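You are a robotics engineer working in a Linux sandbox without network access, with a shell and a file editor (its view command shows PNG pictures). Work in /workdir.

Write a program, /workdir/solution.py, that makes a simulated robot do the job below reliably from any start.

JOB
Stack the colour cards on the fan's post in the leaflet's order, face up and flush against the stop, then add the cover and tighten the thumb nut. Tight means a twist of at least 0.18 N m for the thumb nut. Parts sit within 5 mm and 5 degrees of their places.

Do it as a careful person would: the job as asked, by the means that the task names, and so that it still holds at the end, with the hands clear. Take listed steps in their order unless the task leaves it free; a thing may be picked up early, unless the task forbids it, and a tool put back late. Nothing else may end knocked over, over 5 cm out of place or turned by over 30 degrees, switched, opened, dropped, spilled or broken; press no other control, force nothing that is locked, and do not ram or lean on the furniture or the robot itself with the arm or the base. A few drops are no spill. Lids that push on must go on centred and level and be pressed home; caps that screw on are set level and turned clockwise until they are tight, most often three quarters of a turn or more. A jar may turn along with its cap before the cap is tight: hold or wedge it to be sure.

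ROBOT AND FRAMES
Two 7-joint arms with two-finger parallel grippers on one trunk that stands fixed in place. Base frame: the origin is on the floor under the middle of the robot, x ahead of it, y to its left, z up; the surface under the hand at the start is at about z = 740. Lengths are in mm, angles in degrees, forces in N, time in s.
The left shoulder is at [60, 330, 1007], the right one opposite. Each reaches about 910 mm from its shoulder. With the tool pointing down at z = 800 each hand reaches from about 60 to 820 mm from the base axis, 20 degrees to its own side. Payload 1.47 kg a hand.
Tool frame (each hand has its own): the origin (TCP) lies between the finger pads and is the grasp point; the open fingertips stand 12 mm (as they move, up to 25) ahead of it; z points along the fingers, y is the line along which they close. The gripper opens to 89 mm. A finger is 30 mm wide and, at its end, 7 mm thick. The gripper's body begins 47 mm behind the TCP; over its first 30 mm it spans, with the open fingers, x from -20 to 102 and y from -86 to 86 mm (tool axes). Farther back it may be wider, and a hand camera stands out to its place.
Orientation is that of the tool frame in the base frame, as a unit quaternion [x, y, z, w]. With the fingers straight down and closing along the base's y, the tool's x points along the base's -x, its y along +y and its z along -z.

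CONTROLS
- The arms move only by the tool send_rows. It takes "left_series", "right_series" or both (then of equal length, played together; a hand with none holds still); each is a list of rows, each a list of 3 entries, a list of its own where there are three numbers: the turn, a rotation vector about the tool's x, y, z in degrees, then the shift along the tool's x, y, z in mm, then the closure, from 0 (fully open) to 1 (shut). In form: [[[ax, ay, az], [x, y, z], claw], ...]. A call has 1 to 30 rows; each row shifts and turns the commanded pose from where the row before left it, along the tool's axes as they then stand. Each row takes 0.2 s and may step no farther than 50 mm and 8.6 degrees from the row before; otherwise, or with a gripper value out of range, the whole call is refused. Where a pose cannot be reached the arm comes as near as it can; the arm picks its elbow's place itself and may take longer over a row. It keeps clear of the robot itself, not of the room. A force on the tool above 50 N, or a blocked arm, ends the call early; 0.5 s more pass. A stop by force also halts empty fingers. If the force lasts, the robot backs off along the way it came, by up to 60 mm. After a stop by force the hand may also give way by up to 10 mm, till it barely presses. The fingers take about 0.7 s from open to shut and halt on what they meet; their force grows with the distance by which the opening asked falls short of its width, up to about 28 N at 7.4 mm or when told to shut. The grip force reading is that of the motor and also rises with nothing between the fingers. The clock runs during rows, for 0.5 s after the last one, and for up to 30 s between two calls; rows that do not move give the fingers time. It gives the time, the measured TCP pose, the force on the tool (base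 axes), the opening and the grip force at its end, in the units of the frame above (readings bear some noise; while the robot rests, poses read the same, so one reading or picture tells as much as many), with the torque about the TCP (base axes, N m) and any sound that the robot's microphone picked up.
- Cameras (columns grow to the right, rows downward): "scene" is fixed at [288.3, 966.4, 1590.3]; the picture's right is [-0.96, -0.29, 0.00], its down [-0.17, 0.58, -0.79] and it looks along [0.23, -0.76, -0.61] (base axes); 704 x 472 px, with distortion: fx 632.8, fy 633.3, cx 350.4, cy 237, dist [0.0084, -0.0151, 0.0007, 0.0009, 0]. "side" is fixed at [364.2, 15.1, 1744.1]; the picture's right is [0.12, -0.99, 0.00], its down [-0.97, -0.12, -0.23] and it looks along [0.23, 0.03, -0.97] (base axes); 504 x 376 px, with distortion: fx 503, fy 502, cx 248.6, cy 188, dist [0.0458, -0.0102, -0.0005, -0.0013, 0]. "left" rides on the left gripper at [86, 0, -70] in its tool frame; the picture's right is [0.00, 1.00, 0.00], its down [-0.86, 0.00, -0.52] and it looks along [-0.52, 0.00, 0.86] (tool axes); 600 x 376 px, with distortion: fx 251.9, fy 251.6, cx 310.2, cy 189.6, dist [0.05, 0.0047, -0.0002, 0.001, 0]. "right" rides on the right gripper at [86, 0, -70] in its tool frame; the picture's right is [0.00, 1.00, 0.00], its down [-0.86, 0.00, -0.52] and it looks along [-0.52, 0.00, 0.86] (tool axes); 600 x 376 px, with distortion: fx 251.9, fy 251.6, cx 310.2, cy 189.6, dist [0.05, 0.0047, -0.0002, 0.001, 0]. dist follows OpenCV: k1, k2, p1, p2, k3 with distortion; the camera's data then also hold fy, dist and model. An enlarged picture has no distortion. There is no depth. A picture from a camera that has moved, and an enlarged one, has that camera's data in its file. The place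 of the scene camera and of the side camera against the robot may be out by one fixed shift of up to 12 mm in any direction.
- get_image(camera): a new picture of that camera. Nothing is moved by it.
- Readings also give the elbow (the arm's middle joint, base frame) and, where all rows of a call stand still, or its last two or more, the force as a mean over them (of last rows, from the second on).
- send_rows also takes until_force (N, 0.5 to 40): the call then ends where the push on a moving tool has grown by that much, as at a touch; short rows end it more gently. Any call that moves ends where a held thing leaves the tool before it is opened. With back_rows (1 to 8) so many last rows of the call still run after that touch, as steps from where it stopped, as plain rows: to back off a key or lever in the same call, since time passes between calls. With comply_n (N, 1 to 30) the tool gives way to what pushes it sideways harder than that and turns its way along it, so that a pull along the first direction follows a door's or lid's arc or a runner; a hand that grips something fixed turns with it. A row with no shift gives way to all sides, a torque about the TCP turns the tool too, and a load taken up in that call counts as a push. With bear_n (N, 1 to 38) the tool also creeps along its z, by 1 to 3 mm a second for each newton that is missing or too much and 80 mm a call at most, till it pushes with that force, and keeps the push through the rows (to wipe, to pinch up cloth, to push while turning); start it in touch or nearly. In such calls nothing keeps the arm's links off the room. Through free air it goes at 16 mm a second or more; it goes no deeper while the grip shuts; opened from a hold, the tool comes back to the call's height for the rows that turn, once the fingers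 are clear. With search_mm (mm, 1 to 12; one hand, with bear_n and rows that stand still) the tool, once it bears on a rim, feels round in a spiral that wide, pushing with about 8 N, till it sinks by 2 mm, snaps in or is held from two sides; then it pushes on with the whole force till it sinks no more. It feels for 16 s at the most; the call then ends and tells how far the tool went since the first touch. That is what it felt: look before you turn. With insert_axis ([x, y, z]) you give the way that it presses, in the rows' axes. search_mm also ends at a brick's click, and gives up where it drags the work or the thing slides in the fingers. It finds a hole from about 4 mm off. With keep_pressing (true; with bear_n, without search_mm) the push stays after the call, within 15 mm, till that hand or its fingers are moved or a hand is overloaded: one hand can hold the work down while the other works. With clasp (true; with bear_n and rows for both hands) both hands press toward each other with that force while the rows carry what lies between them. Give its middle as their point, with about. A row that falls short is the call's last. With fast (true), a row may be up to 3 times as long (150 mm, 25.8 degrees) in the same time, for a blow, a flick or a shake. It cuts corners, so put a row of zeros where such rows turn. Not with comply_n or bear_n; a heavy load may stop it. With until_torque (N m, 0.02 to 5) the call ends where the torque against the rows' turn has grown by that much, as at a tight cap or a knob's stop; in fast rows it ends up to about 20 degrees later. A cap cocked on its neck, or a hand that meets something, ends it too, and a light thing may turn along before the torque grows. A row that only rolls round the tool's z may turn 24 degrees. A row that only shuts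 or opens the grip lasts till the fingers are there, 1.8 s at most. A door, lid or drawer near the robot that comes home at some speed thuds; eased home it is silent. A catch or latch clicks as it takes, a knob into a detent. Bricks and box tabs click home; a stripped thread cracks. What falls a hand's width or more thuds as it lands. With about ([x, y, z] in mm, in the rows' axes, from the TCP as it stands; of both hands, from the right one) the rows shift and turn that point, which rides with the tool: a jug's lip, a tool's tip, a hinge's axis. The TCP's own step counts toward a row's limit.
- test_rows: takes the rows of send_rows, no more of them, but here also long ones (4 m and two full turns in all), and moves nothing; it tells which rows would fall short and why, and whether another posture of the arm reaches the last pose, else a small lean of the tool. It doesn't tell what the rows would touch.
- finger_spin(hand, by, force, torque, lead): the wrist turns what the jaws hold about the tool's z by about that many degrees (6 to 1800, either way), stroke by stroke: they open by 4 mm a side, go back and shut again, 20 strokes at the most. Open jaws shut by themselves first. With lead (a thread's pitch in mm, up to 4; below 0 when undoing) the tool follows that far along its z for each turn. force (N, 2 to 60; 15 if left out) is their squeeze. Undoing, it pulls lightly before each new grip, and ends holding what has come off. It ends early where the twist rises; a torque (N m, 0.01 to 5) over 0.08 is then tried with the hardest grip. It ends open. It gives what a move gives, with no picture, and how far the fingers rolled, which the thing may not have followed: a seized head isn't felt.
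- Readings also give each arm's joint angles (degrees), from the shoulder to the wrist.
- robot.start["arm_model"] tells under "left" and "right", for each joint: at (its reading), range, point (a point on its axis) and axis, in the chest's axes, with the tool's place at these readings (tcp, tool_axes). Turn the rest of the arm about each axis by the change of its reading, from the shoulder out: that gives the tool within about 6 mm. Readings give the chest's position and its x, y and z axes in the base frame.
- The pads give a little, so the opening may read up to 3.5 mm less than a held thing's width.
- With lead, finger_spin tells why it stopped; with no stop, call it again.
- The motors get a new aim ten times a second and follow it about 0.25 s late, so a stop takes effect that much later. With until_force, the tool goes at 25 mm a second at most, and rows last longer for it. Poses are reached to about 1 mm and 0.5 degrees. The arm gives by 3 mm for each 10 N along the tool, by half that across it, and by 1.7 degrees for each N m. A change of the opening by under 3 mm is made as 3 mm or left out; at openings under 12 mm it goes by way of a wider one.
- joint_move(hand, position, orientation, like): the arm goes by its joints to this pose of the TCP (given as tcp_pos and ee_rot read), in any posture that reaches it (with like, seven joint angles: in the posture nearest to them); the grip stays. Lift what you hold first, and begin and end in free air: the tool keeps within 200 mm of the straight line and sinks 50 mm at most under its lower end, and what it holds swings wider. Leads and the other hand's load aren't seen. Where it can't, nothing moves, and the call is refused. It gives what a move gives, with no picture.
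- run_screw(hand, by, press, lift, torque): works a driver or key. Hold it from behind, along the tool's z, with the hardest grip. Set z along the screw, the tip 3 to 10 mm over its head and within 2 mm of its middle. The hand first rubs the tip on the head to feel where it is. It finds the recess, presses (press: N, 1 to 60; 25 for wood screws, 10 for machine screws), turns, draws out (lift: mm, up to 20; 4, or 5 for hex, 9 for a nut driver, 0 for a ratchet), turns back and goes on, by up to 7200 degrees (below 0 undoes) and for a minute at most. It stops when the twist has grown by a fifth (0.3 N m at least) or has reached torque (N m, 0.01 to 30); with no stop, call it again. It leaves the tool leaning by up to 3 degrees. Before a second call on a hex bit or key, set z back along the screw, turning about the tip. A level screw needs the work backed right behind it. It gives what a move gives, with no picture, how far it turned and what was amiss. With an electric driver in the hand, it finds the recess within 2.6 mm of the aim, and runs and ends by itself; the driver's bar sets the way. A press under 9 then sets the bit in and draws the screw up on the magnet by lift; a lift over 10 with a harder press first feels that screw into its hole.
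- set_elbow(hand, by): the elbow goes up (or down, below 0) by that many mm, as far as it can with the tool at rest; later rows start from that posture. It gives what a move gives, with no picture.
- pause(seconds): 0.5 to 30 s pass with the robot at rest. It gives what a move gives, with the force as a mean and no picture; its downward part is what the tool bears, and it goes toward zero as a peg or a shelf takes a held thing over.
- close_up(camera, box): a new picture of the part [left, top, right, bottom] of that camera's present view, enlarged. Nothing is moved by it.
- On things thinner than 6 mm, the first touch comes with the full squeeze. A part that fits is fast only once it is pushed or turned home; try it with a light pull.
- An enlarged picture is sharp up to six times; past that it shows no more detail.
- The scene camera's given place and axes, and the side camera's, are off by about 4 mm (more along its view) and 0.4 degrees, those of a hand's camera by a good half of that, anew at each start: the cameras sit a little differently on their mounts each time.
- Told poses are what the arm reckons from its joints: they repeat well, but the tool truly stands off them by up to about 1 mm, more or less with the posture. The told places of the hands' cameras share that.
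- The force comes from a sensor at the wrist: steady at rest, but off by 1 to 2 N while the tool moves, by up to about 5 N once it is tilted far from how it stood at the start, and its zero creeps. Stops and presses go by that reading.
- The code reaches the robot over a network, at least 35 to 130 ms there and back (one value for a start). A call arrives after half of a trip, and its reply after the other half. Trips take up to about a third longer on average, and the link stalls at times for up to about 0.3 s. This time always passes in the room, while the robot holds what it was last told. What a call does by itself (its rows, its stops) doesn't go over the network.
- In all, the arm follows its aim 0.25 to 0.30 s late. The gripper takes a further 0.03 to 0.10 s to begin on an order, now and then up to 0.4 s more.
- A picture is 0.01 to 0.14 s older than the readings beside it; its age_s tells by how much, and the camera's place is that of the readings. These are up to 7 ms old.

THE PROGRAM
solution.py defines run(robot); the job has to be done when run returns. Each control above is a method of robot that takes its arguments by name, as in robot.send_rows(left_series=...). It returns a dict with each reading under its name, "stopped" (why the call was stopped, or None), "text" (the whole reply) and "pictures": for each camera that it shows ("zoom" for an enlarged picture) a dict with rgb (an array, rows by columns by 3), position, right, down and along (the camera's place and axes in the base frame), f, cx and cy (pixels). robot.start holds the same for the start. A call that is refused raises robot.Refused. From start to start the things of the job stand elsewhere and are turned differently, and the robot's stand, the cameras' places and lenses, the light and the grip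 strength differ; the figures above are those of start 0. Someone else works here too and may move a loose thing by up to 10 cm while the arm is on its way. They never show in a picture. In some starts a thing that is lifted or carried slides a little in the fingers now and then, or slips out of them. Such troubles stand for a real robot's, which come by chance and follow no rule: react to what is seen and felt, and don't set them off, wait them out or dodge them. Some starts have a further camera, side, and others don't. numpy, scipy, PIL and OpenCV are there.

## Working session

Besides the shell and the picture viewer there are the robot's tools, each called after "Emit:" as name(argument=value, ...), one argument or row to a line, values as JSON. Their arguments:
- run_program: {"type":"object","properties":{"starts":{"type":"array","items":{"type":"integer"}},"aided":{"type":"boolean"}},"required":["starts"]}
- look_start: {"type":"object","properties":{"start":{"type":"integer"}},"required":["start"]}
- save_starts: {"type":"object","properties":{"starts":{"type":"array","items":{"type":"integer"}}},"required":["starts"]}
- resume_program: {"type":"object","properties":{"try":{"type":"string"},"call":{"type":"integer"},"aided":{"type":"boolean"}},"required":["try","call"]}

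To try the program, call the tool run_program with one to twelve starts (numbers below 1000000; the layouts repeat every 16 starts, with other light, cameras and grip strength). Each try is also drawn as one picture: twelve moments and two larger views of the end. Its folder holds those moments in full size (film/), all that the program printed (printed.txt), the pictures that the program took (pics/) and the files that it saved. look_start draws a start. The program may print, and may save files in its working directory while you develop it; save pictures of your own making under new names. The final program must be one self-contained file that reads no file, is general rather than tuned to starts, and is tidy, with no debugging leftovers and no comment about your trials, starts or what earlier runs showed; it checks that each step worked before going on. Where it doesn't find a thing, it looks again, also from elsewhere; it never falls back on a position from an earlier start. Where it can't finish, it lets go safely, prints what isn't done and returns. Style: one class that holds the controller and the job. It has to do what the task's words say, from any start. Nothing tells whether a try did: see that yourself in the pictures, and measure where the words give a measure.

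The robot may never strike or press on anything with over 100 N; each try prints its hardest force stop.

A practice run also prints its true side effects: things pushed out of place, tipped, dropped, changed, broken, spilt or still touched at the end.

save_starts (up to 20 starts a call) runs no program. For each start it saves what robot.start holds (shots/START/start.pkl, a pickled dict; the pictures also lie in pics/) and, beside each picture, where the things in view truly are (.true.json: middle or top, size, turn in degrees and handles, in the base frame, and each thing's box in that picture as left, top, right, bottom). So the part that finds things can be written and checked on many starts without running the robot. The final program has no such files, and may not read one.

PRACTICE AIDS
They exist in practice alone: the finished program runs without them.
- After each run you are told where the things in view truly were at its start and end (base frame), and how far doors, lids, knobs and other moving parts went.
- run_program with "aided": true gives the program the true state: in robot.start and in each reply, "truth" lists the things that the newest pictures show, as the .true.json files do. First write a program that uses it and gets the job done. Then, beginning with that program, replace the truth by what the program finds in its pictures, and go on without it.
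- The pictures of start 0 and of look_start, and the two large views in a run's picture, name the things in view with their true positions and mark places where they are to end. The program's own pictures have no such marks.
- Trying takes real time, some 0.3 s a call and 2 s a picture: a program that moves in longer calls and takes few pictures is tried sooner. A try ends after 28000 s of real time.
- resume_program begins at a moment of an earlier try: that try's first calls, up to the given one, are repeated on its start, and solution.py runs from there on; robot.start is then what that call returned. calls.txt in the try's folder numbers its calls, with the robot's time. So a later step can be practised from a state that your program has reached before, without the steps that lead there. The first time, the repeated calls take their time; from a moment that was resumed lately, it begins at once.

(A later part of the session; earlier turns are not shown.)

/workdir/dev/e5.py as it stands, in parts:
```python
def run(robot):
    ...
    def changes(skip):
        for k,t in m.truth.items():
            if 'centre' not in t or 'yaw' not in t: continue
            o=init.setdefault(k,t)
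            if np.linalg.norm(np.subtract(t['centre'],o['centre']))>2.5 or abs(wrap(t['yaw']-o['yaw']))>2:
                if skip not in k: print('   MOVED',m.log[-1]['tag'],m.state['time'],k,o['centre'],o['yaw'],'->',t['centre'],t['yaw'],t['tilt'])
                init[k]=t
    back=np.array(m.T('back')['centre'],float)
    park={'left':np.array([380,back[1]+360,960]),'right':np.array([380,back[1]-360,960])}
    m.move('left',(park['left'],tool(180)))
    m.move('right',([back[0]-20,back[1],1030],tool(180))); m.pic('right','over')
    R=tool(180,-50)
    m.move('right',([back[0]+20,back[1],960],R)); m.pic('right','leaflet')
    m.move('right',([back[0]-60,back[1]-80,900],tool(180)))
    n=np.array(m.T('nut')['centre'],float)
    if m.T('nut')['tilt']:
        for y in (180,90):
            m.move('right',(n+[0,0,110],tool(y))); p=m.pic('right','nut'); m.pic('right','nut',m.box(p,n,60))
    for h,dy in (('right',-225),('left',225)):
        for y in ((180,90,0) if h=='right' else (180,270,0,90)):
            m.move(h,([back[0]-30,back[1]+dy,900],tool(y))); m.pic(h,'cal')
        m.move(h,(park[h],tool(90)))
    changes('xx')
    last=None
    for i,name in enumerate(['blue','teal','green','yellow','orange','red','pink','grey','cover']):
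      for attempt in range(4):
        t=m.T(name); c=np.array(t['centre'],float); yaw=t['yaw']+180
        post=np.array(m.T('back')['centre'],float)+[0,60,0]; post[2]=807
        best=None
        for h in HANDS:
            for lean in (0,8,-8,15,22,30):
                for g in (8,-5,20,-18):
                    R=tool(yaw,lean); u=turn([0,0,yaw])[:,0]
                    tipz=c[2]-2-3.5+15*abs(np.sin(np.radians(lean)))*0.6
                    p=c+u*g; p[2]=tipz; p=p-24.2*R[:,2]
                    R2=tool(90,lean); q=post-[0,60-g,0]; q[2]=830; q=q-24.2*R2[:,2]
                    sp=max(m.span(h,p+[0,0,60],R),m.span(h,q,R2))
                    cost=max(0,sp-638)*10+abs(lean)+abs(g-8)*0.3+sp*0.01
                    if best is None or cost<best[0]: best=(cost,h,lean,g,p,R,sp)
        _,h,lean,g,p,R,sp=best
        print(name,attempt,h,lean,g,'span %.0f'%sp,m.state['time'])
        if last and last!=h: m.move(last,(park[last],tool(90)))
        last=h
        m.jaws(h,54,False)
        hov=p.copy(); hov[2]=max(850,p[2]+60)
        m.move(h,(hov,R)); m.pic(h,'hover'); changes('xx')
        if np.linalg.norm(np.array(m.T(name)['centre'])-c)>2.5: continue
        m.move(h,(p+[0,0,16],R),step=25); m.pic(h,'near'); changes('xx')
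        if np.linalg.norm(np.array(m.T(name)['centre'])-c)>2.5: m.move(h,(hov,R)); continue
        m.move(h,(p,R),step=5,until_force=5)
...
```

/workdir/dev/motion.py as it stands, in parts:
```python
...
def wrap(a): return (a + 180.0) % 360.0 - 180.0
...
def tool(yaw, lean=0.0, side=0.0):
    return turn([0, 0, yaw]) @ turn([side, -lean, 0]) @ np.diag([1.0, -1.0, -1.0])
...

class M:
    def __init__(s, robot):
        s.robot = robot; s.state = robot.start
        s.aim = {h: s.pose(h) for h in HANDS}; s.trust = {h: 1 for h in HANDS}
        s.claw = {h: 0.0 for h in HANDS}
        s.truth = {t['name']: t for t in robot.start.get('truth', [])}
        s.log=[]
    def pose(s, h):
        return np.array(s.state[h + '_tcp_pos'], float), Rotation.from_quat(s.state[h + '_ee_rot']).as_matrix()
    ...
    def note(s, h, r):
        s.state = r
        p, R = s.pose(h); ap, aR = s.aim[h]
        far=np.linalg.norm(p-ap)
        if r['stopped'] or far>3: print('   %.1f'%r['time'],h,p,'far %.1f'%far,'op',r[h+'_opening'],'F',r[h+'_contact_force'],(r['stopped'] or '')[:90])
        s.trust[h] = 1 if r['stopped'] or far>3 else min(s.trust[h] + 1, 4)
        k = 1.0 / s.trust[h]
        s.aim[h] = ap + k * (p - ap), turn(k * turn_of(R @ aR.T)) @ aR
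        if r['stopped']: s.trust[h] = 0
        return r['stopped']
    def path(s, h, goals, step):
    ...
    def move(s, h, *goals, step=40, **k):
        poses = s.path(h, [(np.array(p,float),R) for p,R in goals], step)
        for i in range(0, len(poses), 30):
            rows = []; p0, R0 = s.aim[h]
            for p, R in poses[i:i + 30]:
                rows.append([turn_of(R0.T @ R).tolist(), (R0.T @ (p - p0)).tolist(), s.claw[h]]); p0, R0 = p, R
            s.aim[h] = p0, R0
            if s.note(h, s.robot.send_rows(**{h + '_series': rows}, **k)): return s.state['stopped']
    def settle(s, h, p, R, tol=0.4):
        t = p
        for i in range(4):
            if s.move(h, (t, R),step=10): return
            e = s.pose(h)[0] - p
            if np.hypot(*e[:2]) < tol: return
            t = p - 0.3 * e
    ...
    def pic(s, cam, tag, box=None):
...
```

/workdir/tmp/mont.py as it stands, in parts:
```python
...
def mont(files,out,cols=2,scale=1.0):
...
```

Emit:
run_program(
  starts=[3,14,2,5],
  aided=true,
)

```text
start 3: the program ran to its end; ended at 248 s after 226 calls; force stops 0; side effects: none; picture: runs/009_start3/film.png
truly, at the start (base frame, mm): blue colour card middle [504.0, -205.0, 763.0], turned -90.0 degrees; teal colour card middle [576.0, 245.0, 763.0], turned -90.0 degrees; green colour card middle [648.0, -205.0, 763.0], turned -90.0 degrees; yellow colour card middle [432.0, 245.0, 763.0], turned -90.0 degrees; orange colour card middle [648.0, 245.0, 763.0], turned -90.0 degrees; red colour card middle [576.0, -205.0, 763.0], turned -90.0 degrees; pink colour card middle [504.0, 245.0, 763.0], turned -90.0 degrees; grey colour card middle [432.0, -205.0, 763.0], turned -90.0 degrees; fan cover middle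 [635.0, 20.0, 763.0], turned -90.0 degrees; thumb nut middle [379.0, -25.0, 750.0], turned -32.0 degrees; fan back middle [530.0, 20.0, 779.0], turned -90.0 degrees; colour fan board middle [540.0, 20.0, 750.0], turned -90.0 degrees
truly, at the end (base frame, mm): blue colour card middle [531.0, 20.0, 763.0], turned -89.0 degrees; teal colour card middle [531.0, 21.0, 767.0], turned -90.0 degrees; green colour card middle [531.0, 21.0, 771.0], turned -90.0 degrees; yellow colour card middle [531.0, 21.0, 775.0], turned -90.0 degrees; orange colour card middle [531.0, 21.0, 778.0], turned -90.0 degrees; red colour card middle [532.0, 21.0, 782.0], turned -90.0 degrees; pink colour card middle [531.0, 20.0, 786.0], turned -90.0 degrees; grey colour card middle [532.0, 21.0, 790.0], turned -89.0 degrees; fan cover middle [531.0, 20.0, 794.0], turned -90.0 degrees; thumb nut middle [379.0, -25.0, 750.0], turned -32.0 degrees; fan back middle [531.0, 21.0, 779.0], turned -90.0 degrees; colour fan board middle [540.0, 20.0, 750.0], turned -90.0 degrees; leaflet middle [857.0, 64.0, 873.0], turned -88.0 degrees
placed [531.0, 21.0, 775.0] -90.0 0
orange 0 left 0 8 span 523 132.4
   grip 40.0 expected [-9.  -0.2 19.2] lift [-8.7 -0.3 19.3] -90.0 0 40.0
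   post [-8.1 -0.2 18.8] -88.0 0 40.0
   154.0 left [530.2  30.  800.8] far 3.6 op 40.0 F [-0.6, 0.1, 1.2] stopped in row 8 (left hand): the force on the tool changed by as much as was asked; the c
   down [-9.1 -0.  18.8] -90.0 0 40.0
   placed [530.0, 21.0, 779.0] -90.0 0
red 0 right 0 8 span 524 156.2
   grip 40.0 expected [-8.  -0.2 18.9] lift [-8.3  0.3 19. ] -90.0 0 40.0
   post [-8.2 -0.  19. ] -88.0 0 40.0
   177.8 right [530.3  28.7 804.5] far 3.6 op 40.0 F [0.3, -0.2, 1.0] stopped in row 8 (right hand): the force on the tool changed by as much as was asked; the 
   down [-7.7 -0.3 19.5] -90.0 0 40.0
   placed [531.0, 21.0, 783.0] -90.0 0
pink 0 left 0 8 span 491 180.0
   grip 40.0 expected [-8.8 -0.4 17.9] lift [-8.  -0.3 17.7] -90.0 0 40.0
   post [-8.3  0.1 17.6] -88.0 0 40.0
   196.2 left [532.3  30.2 824.3] far 5.4 op 40.0 F [-0.3, 0.1, -0.2] stopped in row 5 (left hand): the force on the tool changed by as much as was asked; the c
   HIT [-8.3  0.4 17.3] -88.0 0 40.0
   199.6 left [530.9  28.9 808.3] far 4.5 op 40.0 F [-0.4, 0.5, 1.0] stopped in row 7 (left hand): the force on the tool changed by as much as was asked; the c
   down [-8.9  0.1 17.3] -90.0 0 40.0
   placed [531.0, 20.0, 787.0] -90.0 0
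grey 0 right 0 8 span 525 201.9
   grip 40.0 expected [-8.5 -0.1 18.9] lift [-7.9 -0.3 19.1] -90.0 0 40.0
   post [-7.7 -0.1 18.7] -88.0 0 40.0
   221.1 right [532.7  29.7 818.3] far 3.4 op 40.0 F [0.0, -0.6, 0.5] stopped in row 2 (right hand): the force on the tool changed by as much as was asked; the 
   222.4 right [532.3  29.4 817.8] far 9.0 op 40.0 F [-1.2, -2.4, 0.7] stopped in row 4 (right hand): the force on the tool changed by as much as was asked; the 
   down [-8.5  0.5 18.8] -89.0 0 40.0
   placed [532.0, 21.0, 791.0] -89.0 0
cover 0 left 0 8 span 579 224.6
   grip 40.0 expected [-8.5 -0.3 19.1] lift [-8.7  0.2 18.8] -90.0 0 40.0
   post [-9.1  0.  18.6] -88.0 1 40.0
   242.7 left [532.9  29.6 826.6] far 6.5 op 40.0 F [0.0, 0.3, -0.6] stopped in row 4 (left hand): the force on the tool changed by as much as was asked; the c
   HIT [-8.5 -0.2 18.6] -88.0 1 40.0
   245.8 left [531.4  29.2 818.5] far 5.4 op 40.0 F [-0.2, 0.3, -0.1] stopped in row 7 (left hand): the force on the tool changed by as much as was asked; the c
   down [-9.2 -0.4 18.5] -90.0 0 40.0
   placed [531.0, 20.0, 794.0] -90.0 0

start 14: the program ran to its end; ended at 264 s after 245 calls; force stops 0; side effects: none; picture: runs/009_start14/film.png
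truly, at the start (base frame, mm): blue colour card middle [604.0, -205.0, 763.0], turned -90.0 degrees; teal colour card middle [676.0, 245.0, 763.0], turned -90.0 degrees; green colour card middle [748.0, -205.0, 763.0], turned -90.0 degrees; yellow colour card middle [532.0, 245.0, 763.0], turned -90.0 degrees; orange colour card middle [748.0, 245.0, 763.0], turned -90.0 degrees; red colour card middle [676.0, -205.0, 763.0], turned -90.0 degrees; pink colour card middle [604.0, 245.0, 763.0], turned -90.0 degrees; grey colour card middle [532.0, -205.0, 763.0], turned -90.0 degrees; fan cover middle [735.0, 20.0, 763.0], turned -90.0 degrees; thumb nut middle [477.0, -13.0, 752.0], turned -100.0 degrees; fan back middle [630.0, 20.0, 779.0], turned -90.0 degrees; colour fan board middle [640.0, 20.0, 750.0], turned -90.0 degrees; grey t-shirt middle [602.0, 548.0, 781.0], its own corners (two of the hem, then the upper outer ends) [[734.0, 547.0, 743.0], [587.0, 524.0, 742.0], [699.0, 653.0, 741.0], [687.0, 482.0, 741.0]], the middle of its top edge [473.0, 573.0, 747.0], 13% lying open
truly, at the end (base frame, mm): blue colour card middle [630.0, 21.0, 763.0], turned -90.0 degrees; teal colour card middle [631.0, 21.0, 767.0], turned -90.0 degrees; green colour card middle [632.0, 21.0, 771.0], turned -89.0 degrees; yellow colour card middle [635.0, 39.0, 797.0], turned -88.0 degrees; orange colour card middle [632.0, 41.0, 802.0], turned -88.0 degrees; red colour card middle [634.0, 26.0, 802.0], turned -85.0 degrees; pink colour card middle [626.0, 19.0, 804.0], turned -82.0 degrees; grey colour card middle [626.0, 1.0, 803.0], turned -76.0 degrees; fan cover middle [633.0, 18.0, 812.0], turned -88.0 degrees; thumb nut middle [477.0, -13.0, 752.0], turned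 -100.0 degrees; fan back middle [630.0, 21.0, 779.0], turned -90.0 degrees; colour fan board middle [640.0, 20.0, 750.0], turned -90.0 degrees; leaflet middle [945.0, 53.0, 873.0], turned -86.0 degrees; grey t-shirt middle [602.0, 548.0, 781.0], its own corners (two of the hem, then the upper outer ends) [[734.0, 547.0, 743.0], [587.0, 524.0, 742.0], [699.0, 653.0, 741.0], [687.0, 482.0, 741.0]], the middle of its top edge [473.0, 573.0, 747.0], 13% lying open
.5] far 21.1 op 40.1 F [-0.9, -2.0, 7.3] 
   241.3 right [635.1  16.1 832.2] far 17.2 op 40.1 F [0.0, 0.7, 0.8] stopped in row 9 (right hand): the force on the tool changed by as much as was asked; the 
   HIT [-7.2 -0.3 18.2] -89.0 10 40.1
   242.5 right [635.5  15.5 832.1] far 21.4 op 40.1 F [0.3, 0.2, 0.5] stopped in row 3 (right hand): the force on the tool changed by as much as was asked; the 
   243.8 right [635.1  16.  832.1] far 26.3 op 40.1 F [0.3, -0.5, 2.1] stopped in row 3 (right hand): the force on the tool changed by as much as was asked; the 
   down [-7.1 -0.2 18.1] -89.0 10 40.1
   245.8 right [635.2  15.1 843.9] far 11.2 op 50.0 F [-0.1, 0.7, -0.2] 
   MOVED placed 245.8 yellow colour card [634.0, 34.0, 796.0] -88.0 -> [636.0, 40.0, 797.0] -89.0 16
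   MOVED placed 245.8 orange colour card [631.0, 36.0, 801.0] -89.0 -> [634.0, 42.0, 802.0] -89.0 16
   MOVED placed 245.8 red colour card [634.0, 23.0, 801.0] -86.0 -> [636.0, 28.0, 802.0] -86.0 16
   MOVED placed 245.8 pink colour card [633.0, 20.0, 805.0] -88.0 -> [635.0, 25.0, 806.0] -89.0 16
   placed [635.0, 10.0, 805.0] -89.0 16
cover 0 right 30 8 span 637 245.8
   253.0 right [733.8  15.4 830.2] far 19.8 op 40.1 F [-0.2, 0.7, -0.8] 
   grip 40.1 expected [-5.9  1.4 20.5] lift [-5.7  0.2 21.2] -90.0 0 40.1
   MOVED post 254.6 pink colour card [635.0, 25.0, 806.0] -89.0 -> [628.0, 21.0, 805.0] -83.0 16
   MOVED post 254.6 grey colour card [635.0, 10.0, 805.0] -89.0 -> [625.0, 3.0, 803.0] -79.0 16
   post [-5.4  0.  21.4] -88.0 0 40.1
   SLID
   256.7 right [634.3  15.9 836.9] far 4.0 op 40.1 F [0.6, 0.2, 5.2] 
   258.8 right [632.9  14.4 834.9] far 12.7 op 40.1 F [0.8, 0.7, 1.2] stopped in row 3 (right hand): the force on the tool changed by as much as was asked; the 
   HIT [-5.5  0.2 20.9] -88.0 14 40.1
   260.2 right [631.7  14.2 835. ] far 13.9 op 40.1 F [0.2, 0.5, 0.3] stopped in row 3 (right hand): the force on the tool changed by as much as was asked; the 
   261.7 right [631.6  13.8 834.7] far 19.5 op 40.1 F [-0.3, 0.6, 0.3] stopped in row 4 (right hand): the force on the tool changed by as much as was asked; the 
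   down [-5.7 -0.3 20.6] -88.0 14 40.1
   MOVED placed 263.7 red colour card [636.0, 28.0, 802.0] -86.0 -> [634.0, 26.0, 802.0] -85.0 16
   MOVED placed 263.7 pink colour card [628.0, 21.0, 805.0] -83.0 -> [626.0, 19.0, 804.0] -82.0 16
   MOVED placed 263.7 grey colour card [625.0, 3.0, 803.0] -79.0 -> [626.0, 1.0, 803.0] -76.0 16
   placed [633.0, 18.0, 812.0] -88.0 16

start 2: the program ran to its end; ended at 273 s after 246 calls; force stops 0; side effects: fan nut is still touched; picture: runs/009_start2/film.png
truly, at the start (base frame, mm): blue colour card middle [604.0, -155.0, 763.0], turned -90.0 degrees; teal colour card middle [676.0, 295.0, 763.0], turned -90.0 degrees; green colour card middle [748.0, -155.0, 763.0], turned -90.0 degrees; yellow colour card middle [532.0, 295.0, 763.0], turned -90.0 degrees; orange colour card middle [748.0, 295.0, 763.0], turned -90.0 degrees; red colour card middle [676.0, -155.0, 763.0], turned -90.0 degrees; pink colour card middle [604.0, 295.0, 763.0], turned -90.0 degrees; grey colour card middle [532.0, -155.0, 763.0], turned -90.0 degrees; fan cover middle [735.0, 70.0, 763.0], turned -90.0 degrees; thumb nut middle [499.0, 86.0, 759.0], turned 139.0 degrees; fan back middle [630.0, 70.0, 779.0], turned -90.0 degrees; colour fan board middle [640.0, 70.0, 750.0], turned -90.0 degrees
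truly, at the end (base frame, mm): blue colour card middle [630.0, 71.0, 763.0], turned -90.0 degrees; teal colour card middle [630.0, 70.0, 767.0], turned -90.0 degrees; green colour card middle [629.0, 70.0, 771.0], turned -90.0 degrees; yellow colour card middle [630.0, 70.0, 775.0], turned -90.0 degrees; orange colour card middle [630.0, 70.0, 778.0], turned -90.0 degrees; red colour card middle [631.0, 71.0, 782.0], turned -89.0 degrees; pink colour card middle [630.0, 70.0, 786.0], turned -89.0 degrees; grey colour card middle [532.0, -155.0, 763.0], turned -90.0 degrees; fan cover middle [630.0, 71.0, 790.0], turned -90.0 degrees; thumb nut middle [631.0, 129.0, 839.0], turned 140.0 degrees; fan back middle [630.0, 71.0, 779.0], turned -90.0 degrees; colour fan board middle [640.0, 70.0, 750.0], turned -90.0 degrees; leaflet middle [938.0, 187.0, 873.0], turned -94.0 degrees
.0] -90.0 0
grey 0 left 0 8 span 601 211.9
   214.0 left [568.8 -63.3 851.6] far 91.4 op 54.0 F [0.8, 0.6, 0.3] 
   215.1 left [567.5 -64.  851.6] far 105.1 op 54.0 F [0.9, 0.3, 0.3] 
   216.1 left [567.6 -64.1 850. ] far 113.2 op 54.0 F [0.5, 0.2, 0.0] 
   218.3 left [567.3 -65.5 849.4] far 88.8 op 30.0 F [0.6, 0.1, 0.0] 
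   grip 30.0 expected [-90.8 -35.5  87. ] lift [-89.1 -35.4  86.7] -90.0 0 30.0
   LOST {'name': 'grey colour card', 'centre': [532.0, -155.0, 763.0], 'size': [160.0, 40.0, 4.0], 'yaw': -90.0, 'tilt': 0, 'foot_top_z': [761.0, 765.0]}
grey 1 left 0 8 span 601 218.3
   220.0 left [567.3 -65.5 849.5] far 88.8 op 54.0 F [0.7, 0.2, 0.0] 
   221.1 left [566.7 -66.2 849.5] far 102.1 op 54.0 F [0.6, 0.3, 0.2] 
   222.1 left [565.8 -67.  848.2] far 109.4 op 54.0 F [0.7, 0.2, 0.2] 
   224.1 left [565.9 -67.  848.2] far 86.9 op 30.0 F [0.6, 0.3, 0.2] 
   grip 30.0 expected [-88.  -33.8  85.2] lift [-86.9 -35.2  85.8] -90.0 0 30.0
   LOST {'name': 'grey colour card', 'centre': [532.0, -155.0, 763.0], 'size': [160.0, 40.0, 4.0], 'yaw': -90.0, 'tilt': 0, 'foot_top_z': [761.0, 765.0]}
grey 2 left 0 8 span 601 224.1
   225.3 left [565.9 -67.  848.3] far 86.9 op 54.0 F [0.5, 0.3, 0.3] 
   226.4 left [565.5 -68.5 848.4] far 99.3 op 54.0 F [0.5, 0.3, -0.1] 
   227.4 left [564.7 -69.2 846.6] far 106.5 op 54.0 F [0.8, 0.1, 0.0] 
   229.4 left [564.5 -69.3 846.3] far 84.3 op 30.0 F [0.9, 0.3, 0.3] 
   grip 30.0 expected [-86.5 -33.6  83.4] lift [-84.6 -33.8  83.9] -90.0 0 30.0
   LOST {'name': 'grey colour card', 'centre': [532.0, -155.0, 763.0], 'size': [160.0, 40.0, 4.0], 'yaw': -90.0, 'tilt': 0, 'foot_top_z': [761.0, 765.0]}
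grey 3 left 0 8 span 601 229.4
   231.2 left [564.6 -69.3 846.4] far 84.3 op 54.0 F [0.6, 0.2, 0.2] 
   232.2 left [564.5 -70.6 846.2] far 96.2 op 54.0 F [0.7, 0.3, 0.2] 
   233.4 left [563.9 -71.4 845. ] far 103.6 op 54.0 F [0.5, 0.3, -0.1] 
   235.3 left [563.4 -71.7 844.7] far 81.8 op 30.0 F [0.7, 0.1, 0.4] 
   grip 30.0 expected [-84.  -32.2  81.6] lift [-81.2 -33.8  82.8] -90.0 0 30.0
   LOST {'name': 'grey colour card', 'centre': [532.0, -155.0, 763.0], 'size': [160.0, 40.0, 4.0], 'yaw': -90.0, 'tilt': 0, 'foot_top_z': [761.0, 765.0]}
cover 0 left -8 8 span 637 235.3
   grip 40.0 expected [-8.9 -0.6 22. ] lift [-7.9 -0.4 22. ] -90.0 0 40.0
   post [-7.8 -0.5 21.6] -88.0 0 40.0
   down [-8.1 -1.2 21.9] -90.0 0 40.0
   placed [630.0, 71.0, 791.0] -90.0 0
   nut lift [  0.2  -1.1 -20.7] 0 26.0
   nut post [  1.4   0.5 -20.2] 0 26.0

start 5: the program ran to its end; ended at 272 s after 252 calls; force stops 0; side effects: fan nut is still touched; picture: runs/009_start5/film.png
truly, at the start (base frame, mm): blue colour card middle [604.0, -105.0, 763.0], turned -90.0 degrees; teal colour card middle [676.0, 345.0, 763.0], turned -90.0 degrees; green colour card middle [748.0, -105.0, 763.0], turned -90.0 degrees; yellow colour card middle [532.0, 345.0, 763.0], turned -90.0 degrees; orange colour card middle [748.0, 345.0, 763.0], turned -90.0 degrees; red colour card middle [676.0, -105.0, 763.0], turned -90.0 degrees; pink colour card middle [604.0, 345.0, 763.0], turned -90.0 degrees; grey colour card middle [532.0, -105.0, 763.0], turned -90.0 degrees; fan cover middle [735.0, 120.0, 763.0], turned -90.0 degrees; thumb nut middle [496.0, 60.0, 759.0], turned 10.0 degrees; fan back middle [630.0, 120.0, 779.0], turned -90.0 degrees; colour fan board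 middle [640.0, 120.0, 750.0], turned -90.0 degrees
truly, at the end (base frame, mm): blue colour card middle [630.0, 120.0, 763.0], turned -90.0 degrees; teal colour card middle [630.0, 119.0, 767.0], turned -90.0 degrees; green colour card middle [630.0, 120.0, 771.0], turned -90.0 degrees; yellow colour card middle [630.0, 119.0, 775.0], turned -90.0 degrees; orange colour card middle [630.0, 119.0, 778.0], turned -90.0 degrees; red colour card middle [629.0, 120.0, 782.0], turned -90.0 degrees; pink colour card middle [629.0, 120.0, 786.0], turned -90.0 degrees; grey colour card middle [532.0, -105.0, 763.0], turned -90.0 degrees; fan cover middle [630.0, 119.0, 790.0], turned -90.0 degrees; thumb nut middle [631.0, 181.0, 839.0], turned 10.0 degrees; fan back middle [630.0, 120.0, 779.0], turned -90.0 degrees; colour fan board middle [640.0, 120.0, 750.0], turned -90.0 degrees; leaflet middle [961.0, 95.0, 873.0], turned -81.0 degrees
 0
grey 0 left 0 8 span 566 212.0
   214.9 left [539.8 -78.8 850. ] far 19.8 op 54.0 F [0.2, 0.0, 0.0] 
   216.6 left [540.2 -79.6 844.4] far 50.5 op 54.0 F [0.0, 0.1, 0.1] 
   218.1 left [539.4 -81.2 831.3] far 52.6 op 54.0 F [0.1, 0.0, 0.0] 
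   219.9 left [539.4 -81.5 832.7] far 24.4 op 30.0 F [0.1, 0.1, -0.2] 
   grip 30.0 expected [-23.9  -7.5  68.3] lift [-23.   -8.1  69.8] -90.0 0 30.0
   LOST {'name': 'grey colour card', 'centre': [532.0, -105.0, 763.0], 'size': [160.0, 40.0, 4.0], 'yaw': -90.0, 'tilt': 0, 'foot_top_z': [761.0, 765.0]}
grey 1 left 0 8 span 566 219.9
   221.5 left [539.5 -81.6 834. ] far 23.4 op 54.0 F [0.2, 0.1, 0.0] 
   222.4 left [539.6 -82.  830.4] far 36.8 op 54.0 F [0.0, 0.0, -0.2] 
   223.5 left [539.3 -82.8 825.6] far 46.7 op 54.0 F [-0.2, 0.1, 0.0] 
   225.6 left [538.6 -82.7 827.1] far 27.8 op 30.0 F [0.0, 0.1, -0.2] 
   grip 30.0 expected [-22.2  -7.3  62.6] lift [-21.8  -7.4  64.2] -90.0 0 30.0
   LOST {'name': 'grey colour card', 'centre': [532.0, -105.0, 763.0], 'size': [160.0, 40.0, 4.0], 'yaw': -90.0, 'tilt': 0, 'foot_top_z': [761.0, 765.0]}
grey 2 left 0 8 span 566 225.6
   227.1 left [539.3 -83.5 827.9] far 26.9 op 54.0 F [0.2, -0.2, -0.1] 
   228.0 left [539.  -83.4 824.8] far 31.1 op 54.0 F [0.5, 0.2, -0.3] 
   229.1 left [538.  -84.  820.6] far 41.5 op 54.0 F [0.1, 0.3, -0.1] 
   231.2 left [538.1 -84.1 823. ] far 30.5 op 30.0 F [0.0, 0.0, -0.2] 
   grip 30.0 expected [-21.   -6.   57.7] lift [-20.3  -6.8  60.1] -90.0 0 30.0
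   LOST {'name': 'grey colour card', 'centre': [532.0, -105.0, 763.0], 'size': [160.0, 40.0, 4.0], 'yaw': -90.0, 'tilt': 0, 'foot_top_z': [761.0, 765.0]}
grey 3 left 0 8 span 566 231.2
   232.7 left [538.2 -84.1 823.7] far 29.9 op 54.0 F [0.3, -0.2, -0.2] 
   233.7 left [538.9 -84.4 820.7] far 27.1 op 54.0 F [0.2, -0.2, -0.3] 
   234.8 left [538.3 -85.3 817.2] far 37.9 op 54.0 F [0.1, -0.1, -0.1] 
   236.6 left [538.2 -85.3 819.2] far 33.5 op 30.0 F [0.1, -0.3, -0.2] 
   grip 30.0 expected [-19.8  -6.4  54.1] lift [-19.2  -6.8  56.3] -90.0 0 30.0
   LOST {'name': 'grey colour card', 'centre': [532.0, -105.0, 763.0], 'size': [160.0, 40.0, 4.0], 'yaw': -90.0, 'tilt': 0, 'foot_top_z': [761.0, 765.0]}
cover 0 left 0 8 span 634 236.6
   grip 40.0 expected [-8.   0.4 18. ] lift [-8.6  0.4 18. ] -89.0 0 40.0
   post [-8.   0.6 18.7] -88.0 0 40.0
   down [-8.9  0.2 18.6] -89.0 0 40.0
   placed [630.0, 119.0, 790.0] -90.0 0
   nut lift [  0.6   1.4 -20.3] 1 25.5
   nut post [  0.3   1.6 -20.9] 1 25.5
```

```bash
cd /workdir; grep -A14 '^green' runs/009_start14/printed.txt | cut -c1-150; for s in 3 2 5; do grep -E 'MOVED|SLID|HIT' runs/009_start$s/printed.txt | cut -c1-150; done; cat > tmp/lg.py <<'EOF'
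import json,glob,os,numpy as np
def load(run):
    log=json.load(open(f'{run}/log.json'))
    files=sorted(f for f in glob.glob(f'{run}/pics/*.png') if not os.path.basename(f).startswith('000_'))
    assert len(files)==len(log),(len(files),len(log))
    for l,f in zip(log,files): l['file']=f
    return log
EOF
python3 -c "
import sys; sys.path.insert(0,'tmp')
from lg import load; from mont import mont
a=load('runs/009_start3'); b=load('runs/009_start14')
mont([l['file'] for l in a+b if l['tag']=='nut' and l['zoom']]+[l['file'] for l in a+b if l['tag']=='leaflet'],'tmp/b.png',3,0.9)"
```

```text
green 0 right 0 8 span 630 100.6
   grip 40.1 expected [-7.7  0.1 19.2] lift [-7.6 -0.2 18.8] -90.0 0 40.1
   post [-7.3 -0.3 18.8] -88.0 0 40.1
   118.1 right [632.6  18.2 842.1] far 10.7 op 40.1 F [-0.1, 0.8, -0.5] 
   119.0 right [633.   17.8 840.8] far 14.5 op 40.1 F [-0.1, 0.4, -0.4] 
   119.8 right [633.1  17.9 840. ] far 18.3 op 40.1 F [0.0, 0.6, -0.4] 
   120.7 right [632.6  18.9 839.7] far 17.2 op 40.1 F [0.1, 0.5, -0.4] 
   121.5 right [632.6  18.9 838.6] far 16.2 op 40.1 F [0.1, 0.5, -0.4] 
   122.8 right [633.4  19.  835.2] far 17.9 op 40.1 F [0.1, 0.5, -0.4] 
   124.2 right [632.9  20.8 827.7] far 33.5 op 40.1 F [-0.3, -0.2, 1.8] stopped in row 4 (right hand): the force on the tool changed by as much as was
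   125.4 right [633.   21.2 827.4] far 29.2 op 40.1 F [0.2, 0.4, 0.5] stopped in row 3 (right hand): the force on the tool changed by as much as was a
   down [-7.4 -0.2 19.3] -89.0 1 40.1
   127.4 right [633.7  19.2 829.8] far 25.2 op 50.0 F [0.1, 0.4, -0.3] 
   placed [634.0, 14.0, 791.0] -89.0 15
yellow 0 left 0 8 span 577 127.4
   HIT [-8.3  0.4 17.3] -88.0 0 40.0
   HIT [-8.5 -0.2 18.6] -88.0 1 40.0
   SLID
   SLID
   SLID
   HIT [-9.1  0.8 18.5] -88.0 0 40.0
```

View /workdir/tmp/b.png

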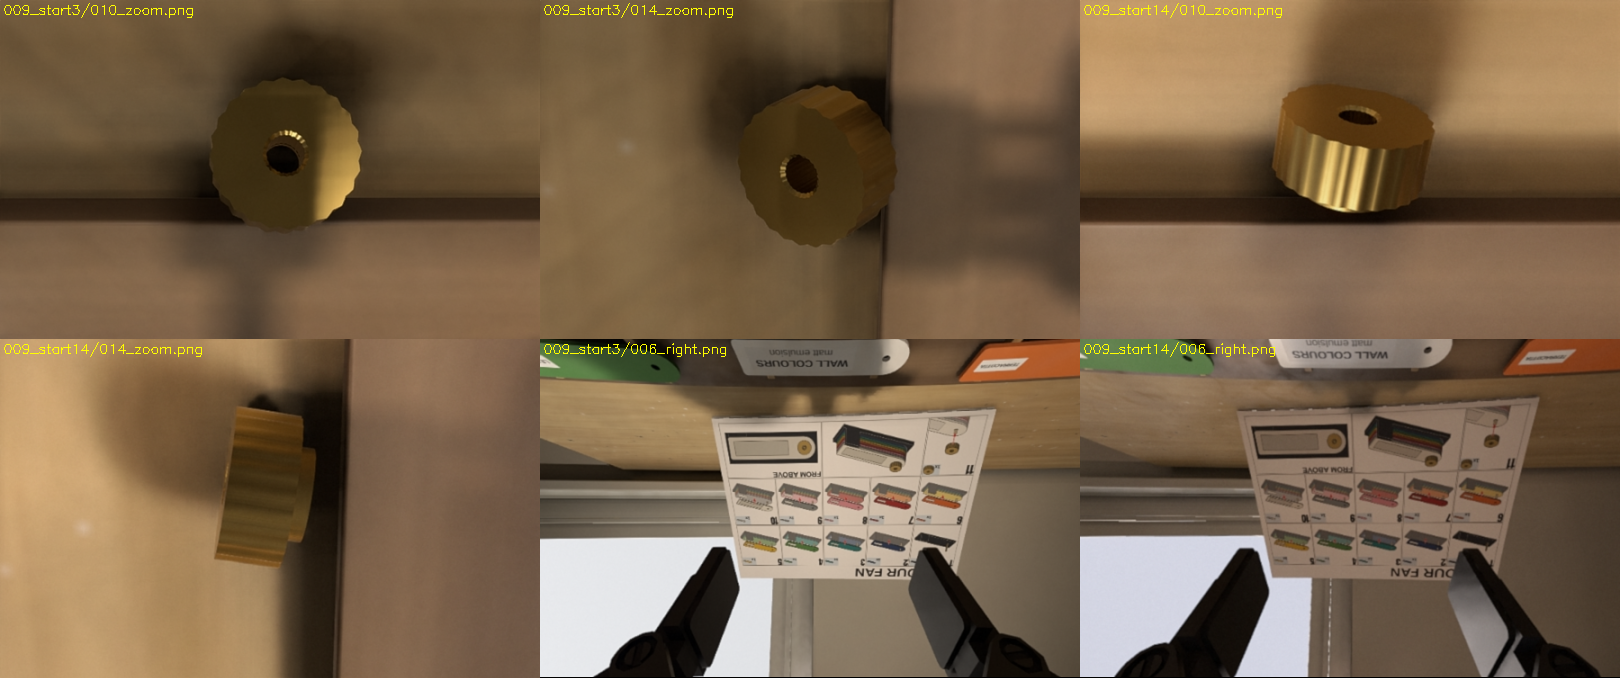

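```bash
cd /workdir; grep -nE '^[0-9]+ 11[4-9]' runs/009_start14/calls.txt; cat > dev/e6.py <<'EOF'
def run(robot):
    m=M(robot); s=m.state
    for k in s:
        if 'joint' in k or 'elbow' in k or 'tcp' in k: print(k,s[k])
    print([l for l in s['text'].split('\n') if not l.startswith(('left_','right_','chest','truth'))])
    print(robot.test_rows(right_series=[[[0,0,0],[10,0,20],0.6]])['text'])
    m.pic('scene','x')
EOF
cat dev/motion.py dev/e6.py > solution.py
```

```text
83:83 114.7 s send_rows
84:84 114.8 s get_image
85:85 116.8 s send_rows
86:86 116.9 s get_image
87:87 117.0 s close_up
88:88 118.1 s send_rows
89:89 119.0 s send_rows
90:90 119.8 s send_rows
```

Emit:
resume_program(
  try="009_start14",
  call=89,
)

```text
start 14: the program ran to its end; ended at 119 s after 2 calls; force stops 0; side effects: fan green is still touched; picture: runs/010_start14/film.png
truly, at the start (base frame, mm): blue colour card middle [604.0, -205.0, 763.0], turned -90.0 degrees; teal colour card middle [676.0, 245.0, 763.0], turned -90.0 degrees; green colour card middle [748.0, -205.0, 763.0], turned -90.0 degrees; yellow colour card middle [532.0, 245.0, 763.0], turned -90.0 degrees; orange colour card middle [748.0, 245.0, 763.0], turned -90.0 degrees; red colour card middle [676.0, -205.0, 763.0], turned -90.0 degrees; pink colour card middle [604.0, 245.0, 763.0], turned -90.0 degrees; grey colour card middle [532.0, -205.0, 763.0], turned -90.0 degrees; fan cover middle [735.0, 20.0, 763.0], turned -90.0 degrees; thumb nut middle [477.0, -13.0, 752.0], turned -100.0 degrees; fan back middle [630.0, 20.0, 779.0], turned -90.0 degrees; colour fan board middle [640.0, 20.0, 750.0], turned -90.0 degrees; grey t-shirt middle [602.0, 548.0, 781.0], its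 own corners (two of the hem, then the upper outer ends) [[734.0, 547.0, 743.0], [587.0, 524.0, 742.0], [699.0, 653.0, 741.0], [687.0, 482.0, 741.0]], the middle of its top edge [473.0, 573.0, 747.0], 13% lying open
truly, at the end (base frame, mm): blue colour card middle [631.0, 21.0, 763.0], turned -90.0 degrees; teal colour card middle [631.0, 21.0, 767.0], turned -90.0 degrees; green colour card middle [633.0, 10.0, 822.0], turned -88.0 degrees; yellow colour card middle [532.0, 245.0, 763.0], turned -90.0 degrees; orange colour card middle [748.0, 245.0, 763.0], turned -90.0 degrees; red colour card middle [676.0, -205.0, 763.0], turned -90.0 degrees; pink colour card middle [604.0, 245.0, 763.0], turned -90.0 degrees; grey colour card middle [532.0, -205.0, 763.0], turned -90.0 degrees; fan cover middle [735.0, 20.0, 763.0], turned -90.0 degrees; thumb nut middle [477.0, -13.0, 752.0], turned -100.0 degrees; fan back middle [631.0, 21.0, 779.0], turned -90.0 degrees; colour fan board middle [640.0, 20.0, 750.0], turned -90.0 degrees; leaflet middle [945.0, 53.0, 873.0], turned -86.0 degrees; grey t-shirt middle [602.0, 548.0, 781.0], its own corners (two of the hem, then the upper outer ends) [[734.0, 547.0, 743.0], [587.0, 524.0, 742.0], [699.0, 653.0, 741.0], [687.0, 482.0, 741.0]], the middle of its top edge [473.0, 573.0, 747.0], 13% lying open
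left_tcp_pos [381.0, 380.4, 959.0]
left_joint angles [-52.9, -36.6, 38.1, 143.9, 23.4, 68.0, 59.9]
left_elbow [1.1, 197.9, 1267.1]
right_tcp_pos [632.9, 17.9, 840.7]
right_joint angles [175.3, -79.5, -92.4, 63.6, -79.5, 92.3, -32.7]
right_elbow [351.9, -300.9, 1058.1]
right joints allow a turn about the tool's z of [200.0, -140.0]
['time: 119.0', 'right hand out of reach, approached as far as the arm can: row 1 (row 1: joint 1 at its end (1 is at the shoulder); short by 6.0 mm and 0.0 degrees)', "right joints allow a turn about the tool's z of: [200.0, -140.0]"]
right hand would fall short: row 1 (row 1: joint 1 at its end (1 is at the shoulder); short by 19.0 mm and 0.0 degrees; another posture of the arm reaches the last pose)
```

```bash
cd /workdir; ls runs | tail -3; cp $(ls runs/010_start14/pics/*scene.png | tail -1) tmp/b.png
```

```text
009_start3
009_start5
010_start14
```

View /workdir/tmp/b.png

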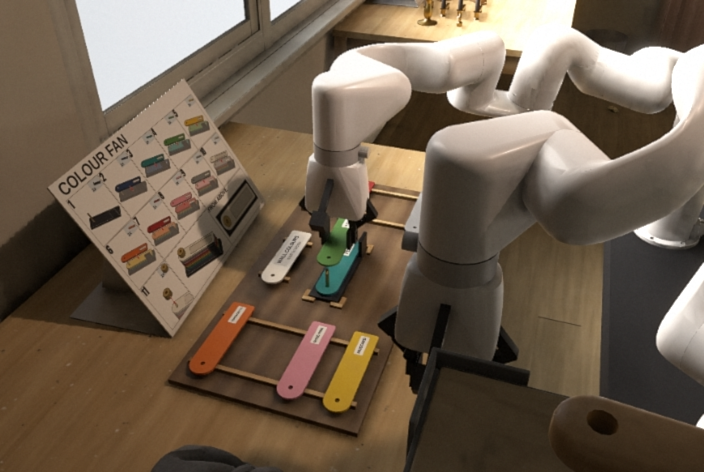

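```bash
cd /workdir
python3 - <<'EOF'
s=open('dev/motion.py').read()
s=s.replace("    def settle(s,","""    def home(s,h,p,yaw):
        side=1 if h=='left' else -1
        az=np.degrees(np.arctan2(p[1]-330*side,p[0]-60))
        like=[-side*az,-10,0,125,0,65,wrap(side*(yaw-az))]
        r=s.robot.joint_move(hand=h,position=list(map(float,p)),orientation=Rotation.from_matrix(tool(yaw)).as_quat().tolist(),like=list(map(float,like)))
        s.aim[h]=(np.array(p,float),tool(yaw)); s.trust[h]=3; s.note(h,r); print('   home',h,r['time'],r[h+'_joint angles'])
    def settle(s,""")
s=s.replace("class M:","import builtins\n_f=open('out.txt','w')\ndef print(*a): builtins.print(*a,file=_f,flush=True)\nclass M:")
s=s.replace("(r['stopped'] or '')[:90])","(r['stopped'] or '')[:90],[v for k,v in r.items() if 'reach' in k],r[h+'_joint angles'])")
open('dev/motion.py','w').write(s)
s=open('dev/e5.py').read()
s=s.replace("np.array([380,back[1]+360,960])","np.array([430,back[1]+380,960])").replace("np.array([380,back[1]-360,960])","np.array([430,back[1]-380,960])")
s=s.replace("m.move('left',(park['left'],tool(180)))","m.home('left',park['left'],180); m.home('right',park['right'],180)")
s=s.replace("m.move(h,(park[h],tool(90)))","m.move(h,(park[h],tool(90))); m.home(h,park[h],90)")
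s=s.replace("m.move(last,(park[last],tool(90)))","m.move(last,(park[last],tool(90))); m.home(last,park[last],90)")
s=s.replace("+sp*0.01","+sp*0.01+(100 if (c[1]-post[1]+60)*(1 if h=='left' else -1)<-100 else 0)")
s=s.replace(">1.6: ",">2.0: ")
open('dev/e5.py','w').write(s)
EOF
cat dev/motion.py dev/e5.py > solution.py
```

```text
(no output)
```

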